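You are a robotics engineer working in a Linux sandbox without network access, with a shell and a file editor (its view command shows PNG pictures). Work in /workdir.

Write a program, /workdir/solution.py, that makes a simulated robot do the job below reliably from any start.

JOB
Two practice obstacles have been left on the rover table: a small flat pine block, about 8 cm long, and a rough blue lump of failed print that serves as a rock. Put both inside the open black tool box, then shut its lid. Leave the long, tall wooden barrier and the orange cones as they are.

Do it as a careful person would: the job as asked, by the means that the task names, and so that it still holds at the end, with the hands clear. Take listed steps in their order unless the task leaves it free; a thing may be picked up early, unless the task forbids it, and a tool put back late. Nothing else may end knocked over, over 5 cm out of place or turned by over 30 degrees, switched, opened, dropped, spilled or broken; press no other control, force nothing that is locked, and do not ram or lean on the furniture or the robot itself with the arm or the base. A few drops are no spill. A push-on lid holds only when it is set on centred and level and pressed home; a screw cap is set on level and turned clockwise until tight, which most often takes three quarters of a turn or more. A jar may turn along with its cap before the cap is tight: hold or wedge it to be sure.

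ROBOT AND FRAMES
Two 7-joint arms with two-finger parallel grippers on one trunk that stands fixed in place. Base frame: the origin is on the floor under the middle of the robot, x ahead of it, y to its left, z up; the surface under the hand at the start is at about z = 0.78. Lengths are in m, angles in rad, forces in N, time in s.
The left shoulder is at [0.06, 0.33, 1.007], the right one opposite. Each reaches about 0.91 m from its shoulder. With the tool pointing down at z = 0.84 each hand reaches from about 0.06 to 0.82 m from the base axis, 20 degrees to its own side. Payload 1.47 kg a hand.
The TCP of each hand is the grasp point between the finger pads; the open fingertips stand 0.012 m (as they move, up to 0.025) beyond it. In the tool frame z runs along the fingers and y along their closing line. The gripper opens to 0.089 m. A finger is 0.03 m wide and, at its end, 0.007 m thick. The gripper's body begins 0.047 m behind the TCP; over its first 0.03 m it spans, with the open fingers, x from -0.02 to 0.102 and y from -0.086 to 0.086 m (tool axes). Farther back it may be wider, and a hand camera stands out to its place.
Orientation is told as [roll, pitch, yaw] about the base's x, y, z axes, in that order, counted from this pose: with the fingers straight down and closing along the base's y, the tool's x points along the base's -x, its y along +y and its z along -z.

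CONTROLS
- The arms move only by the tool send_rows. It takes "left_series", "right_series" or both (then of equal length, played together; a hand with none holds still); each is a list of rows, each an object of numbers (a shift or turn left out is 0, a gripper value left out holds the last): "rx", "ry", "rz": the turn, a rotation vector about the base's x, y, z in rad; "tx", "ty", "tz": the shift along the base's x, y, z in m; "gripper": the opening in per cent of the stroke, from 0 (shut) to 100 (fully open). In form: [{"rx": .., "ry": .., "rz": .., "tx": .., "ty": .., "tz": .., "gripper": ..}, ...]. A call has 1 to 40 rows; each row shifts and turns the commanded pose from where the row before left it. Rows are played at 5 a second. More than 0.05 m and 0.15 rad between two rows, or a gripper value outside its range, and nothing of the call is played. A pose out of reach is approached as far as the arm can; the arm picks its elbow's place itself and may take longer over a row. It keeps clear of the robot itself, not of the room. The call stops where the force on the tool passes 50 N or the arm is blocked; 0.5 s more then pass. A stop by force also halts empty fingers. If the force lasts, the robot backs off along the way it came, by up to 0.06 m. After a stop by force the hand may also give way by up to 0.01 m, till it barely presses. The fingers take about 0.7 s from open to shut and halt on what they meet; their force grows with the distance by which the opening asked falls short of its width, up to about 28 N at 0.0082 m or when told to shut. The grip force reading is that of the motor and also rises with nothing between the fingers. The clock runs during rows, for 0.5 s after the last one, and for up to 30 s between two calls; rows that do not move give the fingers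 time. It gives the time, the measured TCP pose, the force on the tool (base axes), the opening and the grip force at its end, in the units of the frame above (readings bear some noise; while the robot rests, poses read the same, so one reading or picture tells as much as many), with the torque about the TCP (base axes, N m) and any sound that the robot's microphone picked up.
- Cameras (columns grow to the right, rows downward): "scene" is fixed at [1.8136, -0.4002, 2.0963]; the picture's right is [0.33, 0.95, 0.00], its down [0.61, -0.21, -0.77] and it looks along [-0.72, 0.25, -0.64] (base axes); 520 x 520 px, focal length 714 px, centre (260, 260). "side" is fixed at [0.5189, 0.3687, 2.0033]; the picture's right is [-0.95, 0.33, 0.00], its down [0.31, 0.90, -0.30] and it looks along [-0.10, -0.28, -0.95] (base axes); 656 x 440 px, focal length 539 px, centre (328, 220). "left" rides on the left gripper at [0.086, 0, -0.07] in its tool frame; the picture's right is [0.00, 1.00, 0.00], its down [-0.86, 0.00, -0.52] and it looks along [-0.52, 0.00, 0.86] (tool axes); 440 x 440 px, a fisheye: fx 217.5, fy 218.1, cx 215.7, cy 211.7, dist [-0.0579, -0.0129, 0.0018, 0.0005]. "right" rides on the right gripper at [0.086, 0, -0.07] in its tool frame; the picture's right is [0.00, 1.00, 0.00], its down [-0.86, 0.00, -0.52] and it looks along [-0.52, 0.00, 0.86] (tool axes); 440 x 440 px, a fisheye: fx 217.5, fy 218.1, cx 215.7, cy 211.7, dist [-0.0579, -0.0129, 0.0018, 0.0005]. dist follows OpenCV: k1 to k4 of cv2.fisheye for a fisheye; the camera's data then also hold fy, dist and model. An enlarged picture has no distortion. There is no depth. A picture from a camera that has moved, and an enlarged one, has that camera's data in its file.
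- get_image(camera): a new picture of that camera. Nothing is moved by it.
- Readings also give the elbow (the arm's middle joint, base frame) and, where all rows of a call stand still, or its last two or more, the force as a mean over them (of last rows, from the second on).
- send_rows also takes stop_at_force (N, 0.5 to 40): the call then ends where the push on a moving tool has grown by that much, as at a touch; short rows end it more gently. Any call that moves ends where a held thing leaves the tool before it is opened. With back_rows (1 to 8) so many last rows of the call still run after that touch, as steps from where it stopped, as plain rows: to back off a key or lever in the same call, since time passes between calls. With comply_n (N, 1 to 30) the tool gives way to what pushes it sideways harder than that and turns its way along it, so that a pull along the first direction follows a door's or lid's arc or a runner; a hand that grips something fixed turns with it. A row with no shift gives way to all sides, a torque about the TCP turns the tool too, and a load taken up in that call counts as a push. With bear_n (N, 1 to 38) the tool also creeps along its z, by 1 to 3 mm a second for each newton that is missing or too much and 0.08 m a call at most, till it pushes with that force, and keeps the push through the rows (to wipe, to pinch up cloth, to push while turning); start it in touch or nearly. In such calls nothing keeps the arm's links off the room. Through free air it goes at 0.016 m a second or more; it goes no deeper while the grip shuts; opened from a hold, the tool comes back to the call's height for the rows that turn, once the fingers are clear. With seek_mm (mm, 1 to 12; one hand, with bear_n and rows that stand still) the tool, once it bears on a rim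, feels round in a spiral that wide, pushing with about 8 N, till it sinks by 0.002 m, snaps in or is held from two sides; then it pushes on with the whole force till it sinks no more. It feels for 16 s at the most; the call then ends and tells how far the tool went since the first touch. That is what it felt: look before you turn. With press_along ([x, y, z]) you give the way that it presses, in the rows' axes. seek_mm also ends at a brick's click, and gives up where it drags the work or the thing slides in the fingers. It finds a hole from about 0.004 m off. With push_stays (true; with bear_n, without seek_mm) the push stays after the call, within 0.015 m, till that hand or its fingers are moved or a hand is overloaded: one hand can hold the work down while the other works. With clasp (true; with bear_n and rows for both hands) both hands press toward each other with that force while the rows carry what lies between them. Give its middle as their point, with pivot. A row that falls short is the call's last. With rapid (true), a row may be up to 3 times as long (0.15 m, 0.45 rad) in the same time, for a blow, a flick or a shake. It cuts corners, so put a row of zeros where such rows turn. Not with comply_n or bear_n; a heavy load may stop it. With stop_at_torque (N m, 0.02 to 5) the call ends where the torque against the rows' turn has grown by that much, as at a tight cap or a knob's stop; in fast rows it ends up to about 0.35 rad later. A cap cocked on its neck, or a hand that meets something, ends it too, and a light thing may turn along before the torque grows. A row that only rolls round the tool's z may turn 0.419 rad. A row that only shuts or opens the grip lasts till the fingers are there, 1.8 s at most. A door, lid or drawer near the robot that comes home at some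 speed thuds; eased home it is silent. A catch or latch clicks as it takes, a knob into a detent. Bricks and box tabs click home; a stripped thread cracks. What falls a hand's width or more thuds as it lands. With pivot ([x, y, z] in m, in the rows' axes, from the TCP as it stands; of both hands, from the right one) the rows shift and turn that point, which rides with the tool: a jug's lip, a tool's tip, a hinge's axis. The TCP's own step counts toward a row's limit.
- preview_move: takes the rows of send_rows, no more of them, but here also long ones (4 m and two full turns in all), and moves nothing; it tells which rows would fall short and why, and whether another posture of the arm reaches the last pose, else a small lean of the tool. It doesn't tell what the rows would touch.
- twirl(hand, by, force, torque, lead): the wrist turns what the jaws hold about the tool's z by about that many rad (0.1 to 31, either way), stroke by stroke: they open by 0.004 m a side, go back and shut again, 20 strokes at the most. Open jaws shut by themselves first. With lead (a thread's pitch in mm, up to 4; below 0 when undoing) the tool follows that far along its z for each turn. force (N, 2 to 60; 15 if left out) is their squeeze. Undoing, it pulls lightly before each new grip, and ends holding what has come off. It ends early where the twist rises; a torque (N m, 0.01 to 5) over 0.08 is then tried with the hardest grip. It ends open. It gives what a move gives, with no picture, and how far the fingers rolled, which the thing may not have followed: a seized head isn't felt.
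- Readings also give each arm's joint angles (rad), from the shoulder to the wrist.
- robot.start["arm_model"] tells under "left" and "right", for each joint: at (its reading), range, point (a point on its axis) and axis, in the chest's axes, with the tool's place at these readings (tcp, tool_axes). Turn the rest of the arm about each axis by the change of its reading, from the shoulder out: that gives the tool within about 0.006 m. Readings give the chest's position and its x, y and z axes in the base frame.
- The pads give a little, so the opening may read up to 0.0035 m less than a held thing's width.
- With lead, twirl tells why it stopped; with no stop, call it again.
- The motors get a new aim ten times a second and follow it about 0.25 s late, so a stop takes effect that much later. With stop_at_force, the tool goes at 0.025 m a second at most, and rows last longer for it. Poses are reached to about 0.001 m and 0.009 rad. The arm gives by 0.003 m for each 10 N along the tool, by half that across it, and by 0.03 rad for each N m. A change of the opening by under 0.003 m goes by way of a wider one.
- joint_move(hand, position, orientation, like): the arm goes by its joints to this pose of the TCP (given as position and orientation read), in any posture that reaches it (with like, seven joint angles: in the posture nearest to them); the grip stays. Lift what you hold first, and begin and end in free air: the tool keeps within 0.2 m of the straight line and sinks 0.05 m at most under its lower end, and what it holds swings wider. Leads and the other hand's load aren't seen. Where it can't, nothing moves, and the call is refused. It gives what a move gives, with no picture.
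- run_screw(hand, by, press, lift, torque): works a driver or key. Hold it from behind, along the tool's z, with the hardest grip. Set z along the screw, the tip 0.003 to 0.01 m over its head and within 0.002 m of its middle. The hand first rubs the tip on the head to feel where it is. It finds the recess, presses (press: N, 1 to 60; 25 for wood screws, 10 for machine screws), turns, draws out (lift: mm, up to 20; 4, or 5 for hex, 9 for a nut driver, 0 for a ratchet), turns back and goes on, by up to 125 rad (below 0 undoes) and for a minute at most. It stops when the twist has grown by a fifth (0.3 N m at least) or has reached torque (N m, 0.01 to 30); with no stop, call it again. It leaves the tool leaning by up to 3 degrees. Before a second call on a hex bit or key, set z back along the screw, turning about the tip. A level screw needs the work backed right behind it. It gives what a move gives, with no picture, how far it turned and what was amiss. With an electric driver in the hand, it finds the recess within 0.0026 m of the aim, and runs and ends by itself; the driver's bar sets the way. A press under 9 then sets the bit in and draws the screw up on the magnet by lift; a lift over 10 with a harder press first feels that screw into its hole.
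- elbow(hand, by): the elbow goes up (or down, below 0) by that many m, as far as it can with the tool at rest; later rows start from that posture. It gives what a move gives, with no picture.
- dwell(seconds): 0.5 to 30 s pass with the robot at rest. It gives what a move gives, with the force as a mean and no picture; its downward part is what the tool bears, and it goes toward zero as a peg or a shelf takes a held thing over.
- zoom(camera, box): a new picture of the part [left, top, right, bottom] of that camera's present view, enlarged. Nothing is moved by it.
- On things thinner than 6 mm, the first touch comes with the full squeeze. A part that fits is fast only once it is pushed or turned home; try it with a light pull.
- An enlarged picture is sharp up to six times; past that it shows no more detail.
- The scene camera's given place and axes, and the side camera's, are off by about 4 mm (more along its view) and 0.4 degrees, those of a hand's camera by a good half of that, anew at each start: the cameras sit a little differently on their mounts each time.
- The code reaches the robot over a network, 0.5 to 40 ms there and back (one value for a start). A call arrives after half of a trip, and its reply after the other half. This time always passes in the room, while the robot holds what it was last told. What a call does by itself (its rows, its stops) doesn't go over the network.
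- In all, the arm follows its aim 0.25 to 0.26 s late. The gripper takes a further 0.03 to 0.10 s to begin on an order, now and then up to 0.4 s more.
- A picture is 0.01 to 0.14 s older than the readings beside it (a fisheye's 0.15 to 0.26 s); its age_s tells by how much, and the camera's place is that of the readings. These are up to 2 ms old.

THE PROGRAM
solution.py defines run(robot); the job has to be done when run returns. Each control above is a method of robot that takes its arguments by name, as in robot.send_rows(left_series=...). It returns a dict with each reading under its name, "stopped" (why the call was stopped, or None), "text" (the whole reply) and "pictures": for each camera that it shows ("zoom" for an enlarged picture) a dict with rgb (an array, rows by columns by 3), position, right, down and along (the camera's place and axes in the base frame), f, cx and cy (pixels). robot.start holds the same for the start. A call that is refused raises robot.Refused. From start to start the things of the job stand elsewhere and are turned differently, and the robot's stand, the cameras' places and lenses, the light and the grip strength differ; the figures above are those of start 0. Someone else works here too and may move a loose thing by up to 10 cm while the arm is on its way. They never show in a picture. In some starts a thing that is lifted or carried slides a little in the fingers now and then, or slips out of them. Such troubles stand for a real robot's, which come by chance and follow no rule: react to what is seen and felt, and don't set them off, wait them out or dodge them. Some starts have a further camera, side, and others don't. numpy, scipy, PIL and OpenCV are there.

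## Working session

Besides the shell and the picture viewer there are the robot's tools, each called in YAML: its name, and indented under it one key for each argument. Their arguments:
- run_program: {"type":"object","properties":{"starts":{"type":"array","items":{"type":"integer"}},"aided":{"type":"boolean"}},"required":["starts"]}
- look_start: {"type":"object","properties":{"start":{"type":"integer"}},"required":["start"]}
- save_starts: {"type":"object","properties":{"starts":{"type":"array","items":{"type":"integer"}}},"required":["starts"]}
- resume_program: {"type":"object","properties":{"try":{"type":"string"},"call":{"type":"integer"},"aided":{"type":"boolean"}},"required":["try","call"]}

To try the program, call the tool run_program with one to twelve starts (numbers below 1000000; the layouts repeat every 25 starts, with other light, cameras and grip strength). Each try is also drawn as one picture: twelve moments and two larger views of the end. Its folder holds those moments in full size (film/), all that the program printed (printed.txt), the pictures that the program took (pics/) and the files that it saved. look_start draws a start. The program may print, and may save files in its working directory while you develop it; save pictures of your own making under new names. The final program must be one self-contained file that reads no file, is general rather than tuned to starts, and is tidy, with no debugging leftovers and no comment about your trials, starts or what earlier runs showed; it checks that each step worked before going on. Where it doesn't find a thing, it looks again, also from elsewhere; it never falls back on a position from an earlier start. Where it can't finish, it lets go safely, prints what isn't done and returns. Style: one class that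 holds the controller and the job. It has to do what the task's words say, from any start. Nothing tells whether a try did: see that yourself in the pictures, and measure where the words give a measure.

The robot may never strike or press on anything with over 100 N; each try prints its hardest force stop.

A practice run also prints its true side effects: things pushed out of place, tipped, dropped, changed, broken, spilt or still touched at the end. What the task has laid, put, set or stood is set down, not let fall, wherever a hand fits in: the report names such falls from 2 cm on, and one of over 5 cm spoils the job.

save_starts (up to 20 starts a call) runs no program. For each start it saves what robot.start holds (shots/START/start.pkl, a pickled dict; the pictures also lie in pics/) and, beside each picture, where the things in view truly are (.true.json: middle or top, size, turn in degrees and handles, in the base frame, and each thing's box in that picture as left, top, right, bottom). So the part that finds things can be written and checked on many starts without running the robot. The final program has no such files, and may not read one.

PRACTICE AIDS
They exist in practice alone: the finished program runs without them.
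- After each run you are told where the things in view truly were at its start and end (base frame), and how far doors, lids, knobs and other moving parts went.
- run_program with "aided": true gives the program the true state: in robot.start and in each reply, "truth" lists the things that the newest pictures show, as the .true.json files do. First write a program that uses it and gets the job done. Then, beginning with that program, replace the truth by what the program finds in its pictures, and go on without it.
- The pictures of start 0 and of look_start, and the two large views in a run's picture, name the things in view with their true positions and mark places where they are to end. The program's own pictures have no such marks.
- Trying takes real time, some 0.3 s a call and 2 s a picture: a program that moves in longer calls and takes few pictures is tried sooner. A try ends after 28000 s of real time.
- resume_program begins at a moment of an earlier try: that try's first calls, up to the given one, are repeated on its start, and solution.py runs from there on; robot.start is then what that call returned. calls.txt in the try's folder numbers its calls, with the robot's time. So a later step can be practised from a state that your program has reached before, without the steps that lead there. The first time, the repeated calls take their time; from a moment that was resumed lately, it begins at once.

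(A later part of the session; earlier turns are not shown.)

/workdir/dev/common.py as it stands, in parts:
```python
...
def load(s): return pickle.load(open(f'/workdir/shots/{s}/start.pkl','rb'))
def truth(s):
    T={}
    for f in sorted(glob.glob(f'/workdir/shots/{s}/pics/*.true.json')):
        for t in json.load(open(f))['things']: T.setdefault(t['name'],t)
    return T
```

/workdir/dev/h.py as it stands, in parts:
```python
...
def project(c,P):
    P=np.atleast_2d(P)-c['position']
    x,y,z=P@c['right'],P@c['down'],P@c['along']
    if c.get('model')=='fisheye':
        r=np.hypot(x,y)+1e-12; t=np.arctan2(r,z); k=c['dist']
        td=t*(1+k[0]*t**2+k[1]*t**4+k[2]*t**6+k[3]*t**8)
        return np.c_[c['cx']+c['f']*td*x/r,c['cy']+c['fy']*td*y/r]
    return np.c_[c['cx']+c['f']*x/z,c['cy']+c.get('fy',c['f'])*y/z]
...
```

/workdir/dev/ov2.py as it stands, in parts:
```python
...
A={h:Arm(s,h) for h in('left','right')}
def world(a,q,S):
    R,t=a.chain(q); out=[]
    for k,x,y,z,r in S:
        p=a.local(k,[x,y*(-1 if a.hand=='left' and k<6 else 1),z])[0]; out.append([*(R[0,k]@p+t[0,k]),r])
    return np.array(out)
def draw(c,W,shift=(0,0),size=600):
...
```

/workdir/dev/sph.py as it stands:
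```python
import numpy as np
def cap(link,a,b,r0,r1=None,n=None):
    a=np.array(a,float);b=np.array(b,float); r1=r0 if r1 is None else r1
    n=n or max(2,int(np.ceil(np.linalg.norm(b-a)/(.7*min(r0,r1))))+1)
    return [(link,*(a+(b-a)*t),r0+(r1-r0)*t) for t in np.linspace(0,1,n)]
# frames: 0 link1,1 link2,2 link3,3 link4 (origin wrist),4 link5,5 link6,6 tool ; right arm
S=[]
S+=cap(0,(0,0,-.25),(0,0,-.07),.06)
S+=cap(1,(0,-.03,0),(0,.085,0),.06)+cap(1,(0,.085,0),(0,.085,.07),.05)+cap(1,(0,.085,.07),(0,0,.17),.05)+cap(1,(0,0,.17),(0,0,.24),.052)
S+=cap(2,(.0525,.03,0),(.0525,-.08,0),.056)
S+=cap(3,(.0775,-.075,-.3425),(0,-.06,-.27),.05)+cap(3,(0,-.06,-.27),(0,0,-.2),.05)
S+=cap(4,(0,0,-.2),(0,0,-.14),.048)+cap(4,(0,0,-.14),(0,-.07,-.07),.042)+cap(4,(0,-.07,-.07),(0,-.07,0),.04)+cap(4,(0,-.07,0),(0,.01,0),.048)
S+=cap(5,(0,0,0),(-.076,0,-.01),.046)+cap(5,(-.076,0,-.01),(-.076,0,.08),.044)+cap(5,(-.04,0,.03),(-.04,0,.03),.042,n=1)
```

View /workdir/view/a.png

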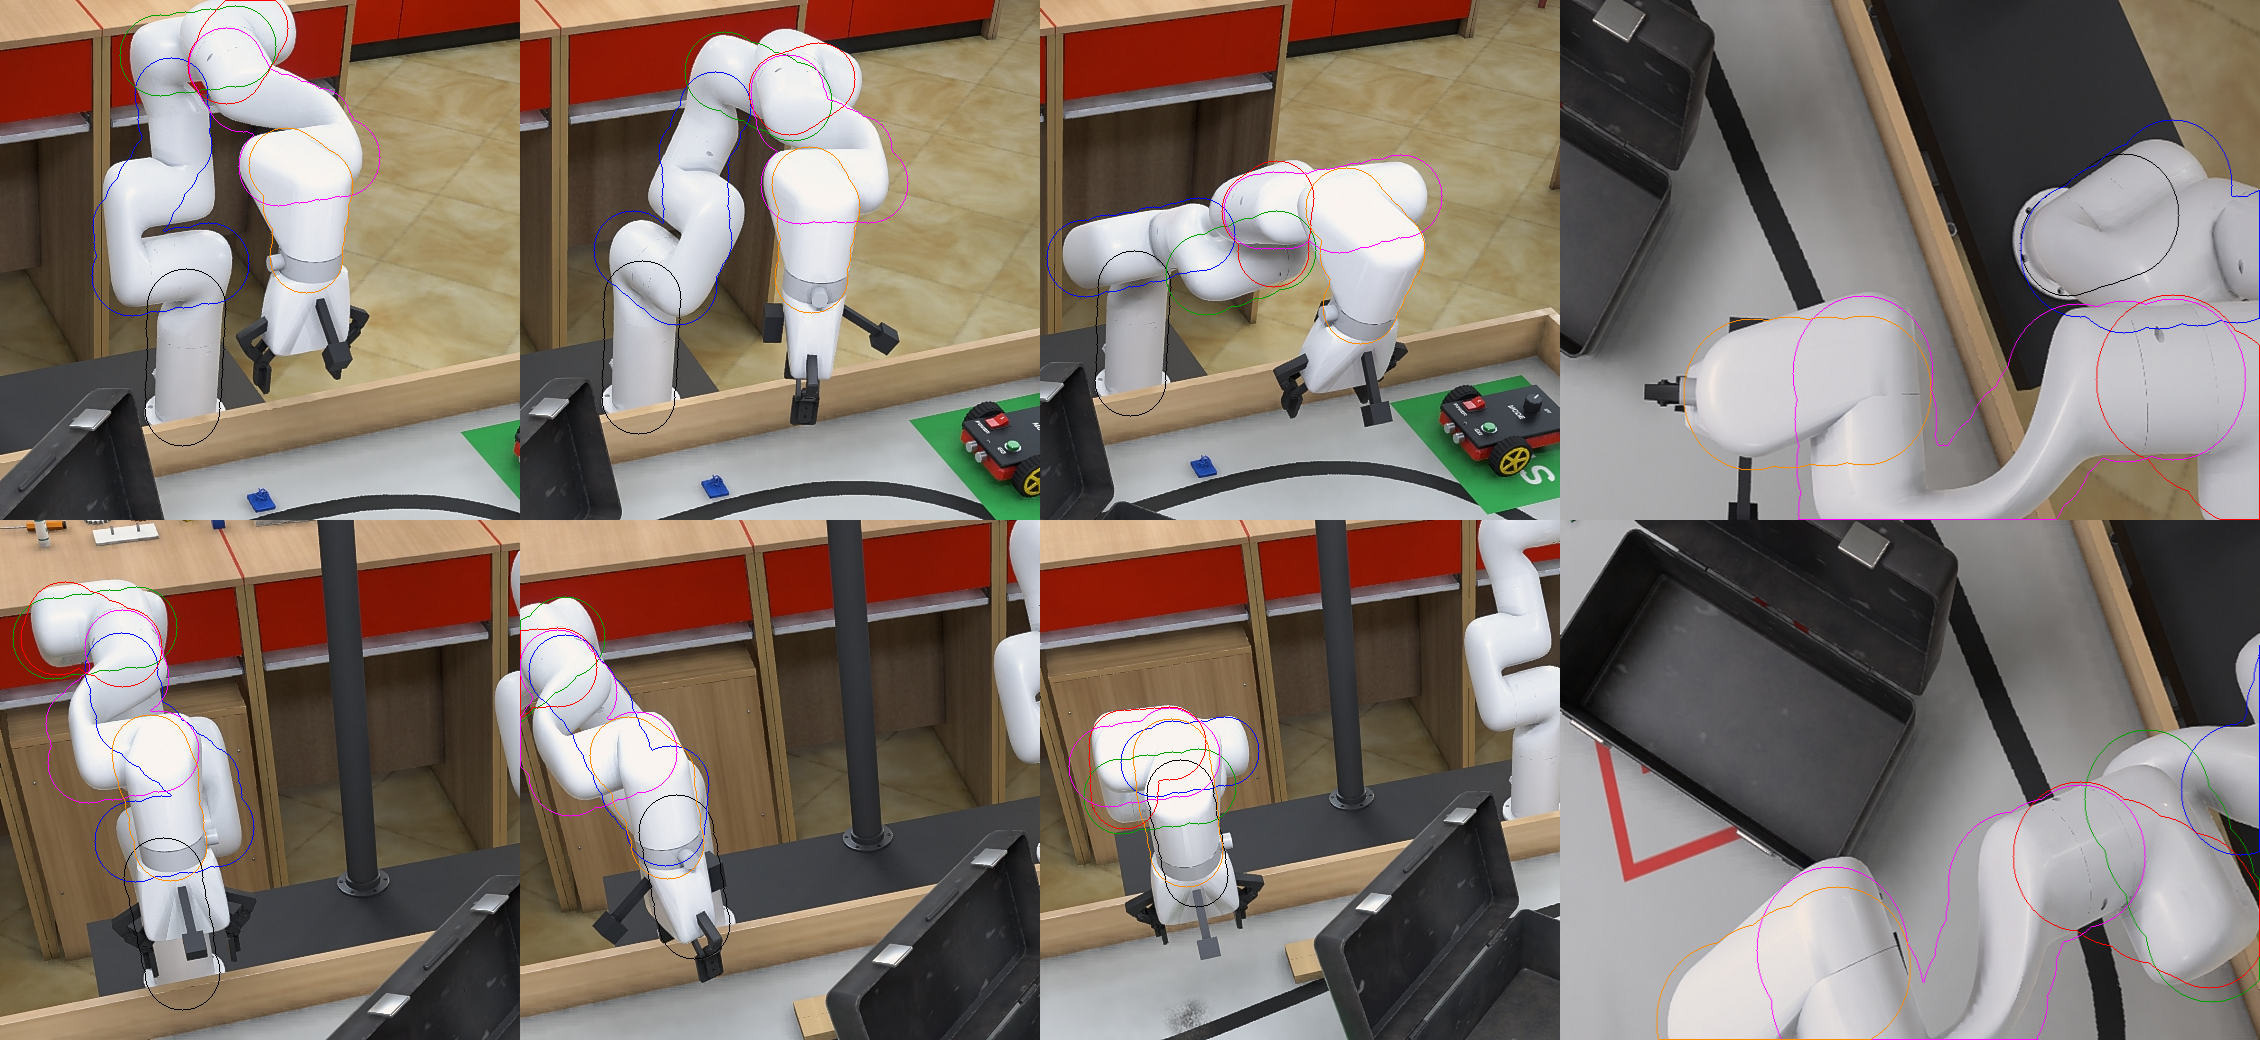

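```bash
cd /workdir/dev; cat >> sph.py <<'E'
ARM=list(S)
def grip(w):
    h=w/2; tip=.025-.013*(w/.089)**2
    G=[]
    for s in(1,-1):
        G+=cap(6,(0,s*.03,-.068),(0,s*.012,-.13),.026,.038)
        G+=cap(6,(0,s*(.038+.8*h),-.062),(0,s*(h+.01),-.03),.015)
        G+=cap(6,(0,s*(.038+.8*h),-.062),(0,s*.04,-.095),.015)
        for x in(-.008,.008): G+=cap(6,(x,s*(h+.006),-.025),(x,s*(h+.002),tip-.006),.011,.008)
    G+=cap(6,(0,0,-.066),(0,0,-.066),.026,n=1)
    G+=cap(6,(.086,0,-.07),(.086,0,-.07),.021,n=1)+cap(6,(.07,0,-.085),(.035,0,-.125),.012)
    G+=cap(6,(-.047,0,-.088),(-.047,0,-.115),.026)
    return G
E
cat > ov3.py <<'E'
from ov2 import *
log=pickle.load(open('../runs/002_start0/log.pkl','rb')); ims=[]; last=log[0][1]
for t,r in log:
    if t=='mv': last=r
    if t.startswith('z_grip') and t!='z_grip0' and t!='z_grip3':
        sph.S=sph.ARM+sph.grip(last['right_width'])
        W=world(A['right'],last['right_joint angles'],sph.S)
        im=draw(r['pictures']['zoom'],W,(.0025,-.0075),900); ims.append(im[280:800,250:750])
cv2.imwrite('../view/a.png',np.hstack(ims))
E
python3 ov3.py
```

```text
(no output)
```

View /workdir/view/a.png

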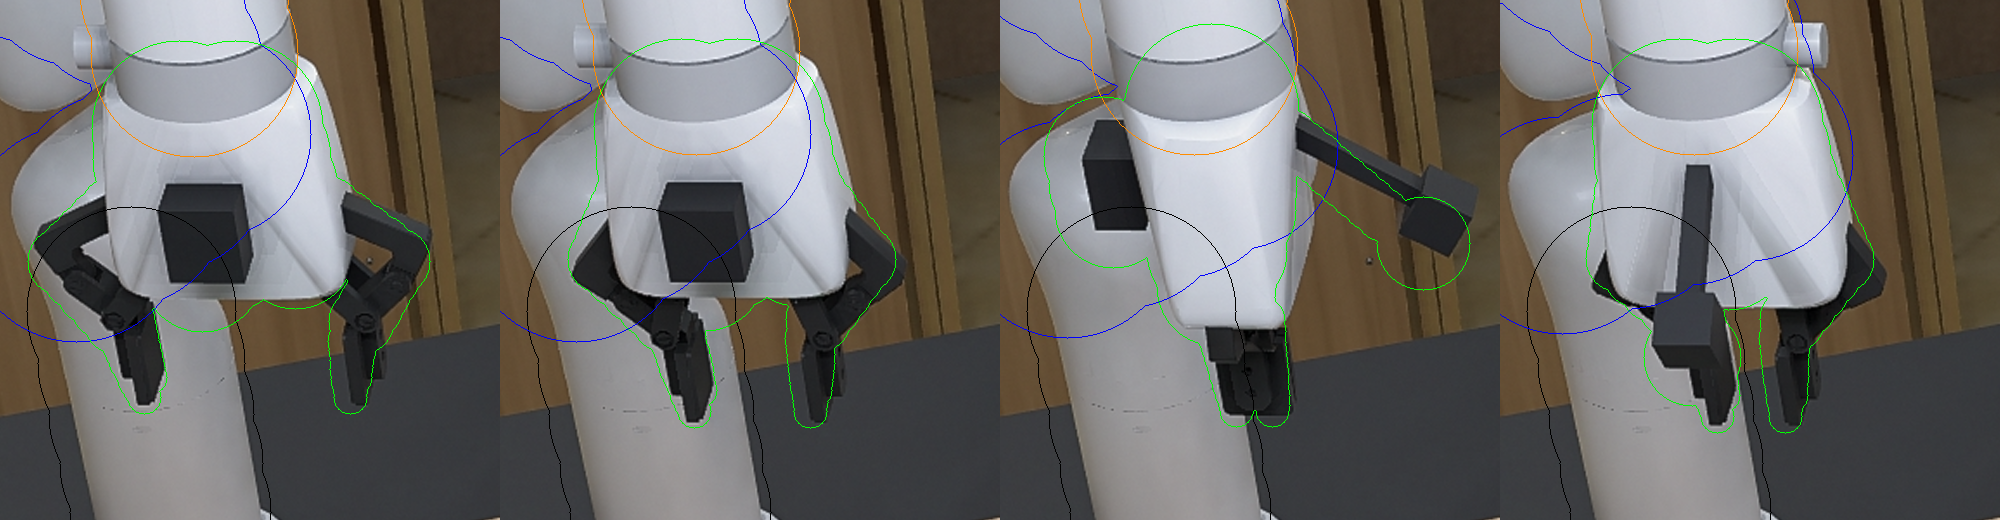

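```bash
cd /workdir/dev; cat > calib.py <<'E'
from h import *; from common import *; import cv2
from scipy.ndimage import map_coordinates, gaussian_filter
from scipy.optimize import least_squares
def ring(hx,hy,r,z,y0=0):
    out=[]
    for k,(sx,sy) in enumerate(((1,1),(-1,1),(-1,-1),(1,-1))):
        for t in np.linspace(0,np.pi/2,4)+k*np.pi/2:
            out.append([sx*(hx-r)+r*np.cos(t),y0+sy*(hy-r)+r*np.sin(t),z])
    return np.array(out)
names='bx by tx ty tz r lx ly lz ux uy uz ux2 uy2 uz2'.split()
p0=np.array([.195,.097,.2,.1,.903,.015,.2,.1,0,.197,.097,.05,.19,.09,.06])
def model(p,ang=105):
    bx,by,tx,ty,tz,r,lx,ly,lz,ux,uy,uz,ux2,uy2,uz2=p
    tub=np.r_[ring(bx,by,r,.781),ring(tx,ty,r,tz)]
    L=np.r_[ring(lx,ly,r,lz,.106),ring(ux,uy,r,uz,.106),ring(ux2,uy2,r*.6,uz2,.106)]
    a=np.radians(ang)
    return [tub,np.c_[L[:,0],-.106+L[:,1]*np.cos(a)-L[:,2]*np.sin(a),.904+L[:,1]*np.sin(a)+L[:,2]*np.cos(a)]]
def truepose(T):
    t=T['tool box']; l=T['tool box lid']; c=np.array(t['top'][:2])
    d=(c-l['centre'][:2])+(c-l['handles'][0][:2])+(c-l['pivot'][:2]); y=np.arctan2(d[1],d[0])+np.pi/2
    return np.array([*c,y])
def place(P,pose):
    c,s=np.cos(pose[2]),np.sin(pose[2]); return np.c_[pose[0]+P[:,0]*c+P[:,1]*s,pose[1]+P[:,0]*s-P[:,1]*c,P[:,2]]
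def outline(c,parts,step=.008):
    mid=np.vstack(parts).mean(0)-c['position']; z=mid/np.linalg.norm(mid); x=np.cross([0,0,1.],z); x/=np.linalg.norm(x); y=np.cross(z,x)
    fl=lambda P:(lambda D:np.c_[D@x,D@y]/(D@z)[:,None]*1000)(P-c['position']).astype(np.float32)
    hs=[cv2.convexHull(fl(P),returnPoints=False)[:,0] for P in parts]; out=[]
    for k,(P,h) in enumerate(zip(parts,hs)):
        for i,j in zip(h,np.roll(h,-1)):
            n=int(np.linalg.norm(P[i]-P[j])/step+.6)
            for t in (np.arange(n)+.5)/max(n,1):
                q=P[i]*(1-t)+P[j]*t
                if all(cv2.pointPolygonTest(fl(parts[m])[hs[m]],tuple(map(float,fl(q[None])[0])),True)<-8 for m in range(len(parts)) if m!=k): out.append((k,i,j,t))
    return out
def pts(parts,ol,dt=0): return np.array([parts[k][i]*(1-t-dt)+parts[k][j]*(t+dt) for k,i,j,t in ol])
def measure(c,parts,R):
    ol=outline(c,parts); uv=project(c,pts(parts,ol)); tg=project(c,pts(parts,ol,.01))-uv; tg/=np.linalg.norm(tg,axis=1)[:,None]; n=np.c_[tg[:,1],-tg[:,0]]
    s=np.arange(-R-2,R+2.01,.5); S=uv[:,None]+n[:,None]*s[:,None]
    g=map_coordinates(c['g'],[S[...,1],S[...,0]],order=1,cval=np.nan)
    d=g[:,4:]-g[:,:-4]; ss=s[2:-2]; ok=np.isfinite(d).all(1); d=np.nan_to_num(d)
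    k=d[:,2:-2].argmax(1)+2; ii=np.arange(len(d)); w=np.stack([np.maximum(d[ii,k+o]-.5*d[ii,k],0) for o in(-2,-1,0,1,2)],1)+1e-9
    off=ss[k]+(w@np.arange(-2,3)*.5)/w.sum(1); ok&=d[ii,k]>35
    return [o for o,b in zip(ol,ok) if b],(uv+n*off[:,None])[ok],n[ok]
def rot(c,w):
    M=Rot.from_rotvec(w[:3]).as_matrix(); return dict(c,position=c['position']+w[3:],**{k:M@c[k] for k in('right','down','along')})
if __name__=='__main__':
    V=[]
    for s in range(20):
        for n,c in load(s)['pictures'].items():
            c=dict(c,g=c['rgb'].astype(float).mean(2)); V.append([s,n,c,truepose(truth(s)),np.zeros(6)])
    p=p0.copy()
    for it,R in enumerate((8,5,3,2,2)):
        H=np.zeros((len(p),)*2); b=np.zeros(len(p)); back=[]; allr=[]
        for v in V:
            s,n,c,pose,w=v
            ol,tu,nn=measure(rot(c,w),[place(P,pose) for P in model(p)],R)
            K=np.array([[k,i,j] for k,i,j,t in ol]); tt=np.array([o[3] for o in ol])[:,None]; I=K[:,1]+32*K[:,0]; J=K[:,2]+32*K[:,0]
            def res(x):
                M=place(np.vstack(model(x[6:])),pose); return ((project(rot(c,x[:6]),M[I]*(1-tt)+M[J]*tt)-tu)*nn).sum(1)
            x=np.r_[w,p]; r=res(x); Jm=np.stack([(res(x+1e-5*e)-r)/1e-5 for e in np.eye(len(x))],1)
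            W=1/(1+(r/(R/3))**2)/4; sg=np.array([.005]*3+[.004]*3)*(1 if n in('scene','side') else .55)
            A=Jm.T@(Jm*W[:,None]); g=Jm.T@(W*r); A[:6,:6]+=np.diag(1/sg**2); g[:6]+=w/sg**2
            Ai=np.linalg.inv(A[:6,:6]); H+=A[6:,6:]-A[6:,:6]@Ai@A[:6,6:]; b+=g[6:]-A[6:,:6]@Ai@g[:6]; back.append((Ai,A[:6,6:],g[:6])); allr+=list(r)
        dp=-np.linalg.solve(H+np.eye(len(p))/.003**2,b)*(it>0); p+=dp
        for v,(Ai,B,g) in zip(V,back): v[4]=v[4]-Ai@(g+B@dp)
        print(it,np.median(np.abs(allr)).round(2),dict(zip(names,p.round(4).tolist())))
    for n in('scene','side','left','right'):
        w=np.array([v[4] for v in V if v[1]==n]); print(n,w.mean(0).round(4),w.std(0).round(4))
    pickle.dump((p,[(v[0],v[1],v[4]) for v in V]),open('calib.pkl','wb'))
E
time python3 calib.py
```

```text
0 1.51 {'bx': 0.195, 'by': 0.097, 'tx': 0.2, 'ty': 0.1, 'tz': 0.903, 'r': 0.015, 'lx': 0.2, 'ly': 0.1, 'lz': 0.0, 'ux': 0.197, 'uy': 0.097, 'uz': 0.05, 'ux2': 0.19, 'uy2': 0.09, 'uz2': 0.06}
1 0.69 {'bx': 0.1936, 'by': 0.097, 'tx': 0.1991, 'ty': 0.1024, 'tz': 0.9019, 'r': 0.0129, 'lx': 0.1996, 'ly': 0.1027, 'lz': 0.0009, 'ux': 0.1964, 'uy': 0.0988, 'uz': 0.0479, 'ux2': 0.1893, 'uy2': 0.0936, 'uz2': 0.0549}
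2 0.31 {'bx': 0.1935, 'by': 0.0971, 'tx': 0.1992, 'ty': 0.1026, 'tz': 0.9008, 'r': 0.0124, 'lx': 0.1998, 'ly': 0.103, 'lz': 0.0016, 'ux': 0.1963, 'uy': 0.0994, 'uz': 0.0477, 'ux2': 0.1892, 'uy2': 0.0942, 'uz2': 0.0542}
3 0.23 {'bx': 0.1936, 'by': 0.0971, 'tx': 0.1992, 'ty': 0.1027, 'tz': 0.9004, 'r': 0.0124, 'lx': 0.1999, 'ly': 0.1033, 'lz': 0.0018, 'ux': 0.1963, 'uy': 0.0996, 'uz': 0.0477, 'ux2': 0.1896, 'uy2': 0.0945, 'uz2': 0.0539}
4 0.22 {'bx': 0.1936, 'by': 0.0971, 'tx': 0.1992, 'ty': 0.1027, 'tz': 0.9002, 'r': 0.0124, 'lx': 0.1999, 'ly': 0.1034, 'lz': 0.0019, 'ux': 0.1963, 'uy': 0.0998, 'uz': 0.0476, 'ux2': 0.1899, 'uy2': 0.0948, 'uz2': 0.0537}
scene [ 0.0008 -0.0002  0.0013  0.0006  0.0006 -0.0004] [0.0034 0.0029 0.0036 0.0013 0.002  0.0021]
side [ 0.0007 -0.0008  0.0001  0.0004  0.0003  0.0001] [0.0023 0.0021 0.0021 0.001  0.0016 0.0027]
left [ 0.001  -0.0009  0.001   0.0003  0.0012  0.0004] [0.001  0.0012 0.0011 0.0013 0.0012 0.0011]
right [ 0.0007 -0.0004  0.0005  0.0006  0.0007 -0.0004] [0.001  0.001  0.0009 0.0014 0.0013 0.0012]
real	0m11.503s
user	0m10.331s
sys	0m0.462s
```

```bash
cd /workdir/dev; cat > rect.py <<'E'
from calib import *
p,W=pickle.load(open('calib.pkl','rb')); W={(s,n):w for s,n,w in W}
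def rect(c,z,x0=.1,x1=1.35,y0=-.95,y1=1.1,res=.003):
    X,Y=np.meshgrid(np.arange(x0,x1,res),np.arange(y0,y1,res),indexing='ij')
    uv=project(c,np.c_[X.ravel(),Y.ravel(),np.full(X.size,z)]).reshape(*X.shape,2).astype(np.float32)
    return cv2.remap(c['rgb'][:,:,::-1].copy(),uv[...,0],uv[...,1],cv2.INTER_LINEAR)
if __name__=='__main__':
    ims=[]
    for s,n in((2,'side'),(14,'side'),(7,'left'),(11,'right')):
        im=rect(rot(load(s)['pictures'][n],W[s,n]),.78)
        for x in np.arange(.2,1.35,.2): cv2.line(im,(0,int((x-.1)/.003)),(15,int((x-.1)/.003)),(0,0,255))
        for y in np.arange(-.8,1.1,.2): cv2.line(im,(int((y+.95)/.003),0),(int((y+.95)/.003),15),(0,0,255))
        ims.append(im)
    cv2.imwrite('../view/a.png',np.vstack([np.hstack(ims[:2]),np.hstack(ims[2:])]))
    for s in range(20):
        o=[]
        for n,z in(('left',.78),('right',.78),('side',.78)):
            im=rect(rot(load(s)['pictures'][n],W[s,n]),z,.05,.3,-.1,.1,.001).astype(float)
            w=np.median((im[...,2]-im[...,0])/(im.sum(2)+1),1); w-=w[-20:].mean()
            k=np.nonzero(w>.04)[0]; o.append((round(.05+k.min()*.001,3),round(.05+k.max()*.001,3),np.round(load(s)['pictures'][n]['position'][[0,2]],2).tolist()) if len(k) else None)
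        if s%3==0: print(s,str(o).replace('np.float64',''))
E
python3 rect.py
```

```text
0 [((0.171), (0.242), [0.27, 1.29]), ((0.169), (0.24), [0.28, 1.32]), None]
3 [((0.158), (0.191), [0.2, 1.37]), ((0.151), (0.191), [0.22, 1.36]), ((0.119), (0.191), [0.81, 1.97])]
6 [((0.146), (0.192), [0.26, 1.32]), ((0.147), (0.191), [0.27, 1.33]), ((0.133), (0.19), [0.64, 2.05])]
9 [((0.15), (0.193), [0.26, 1.32]), ((0.14), (0.19), [0.29, 1.29]), None]
12 [((0.167), (0.242), [0.22, 1.36]), ((0.161), (0.249), [0.18, 1.36]), ((0.171), (0.24), [0.98, 2.28])]
15 [((0.169), (0.239), [0.26, 1.29]), ((0.17), (0.24), [0.27, 1.29]), None]
18 [((0.147), (0.185), [0.22, 1.32]), ((0.145), (0.191), [0.27, 1.33]), ((0.128), (0.191), [0.67, 1.96])]
```

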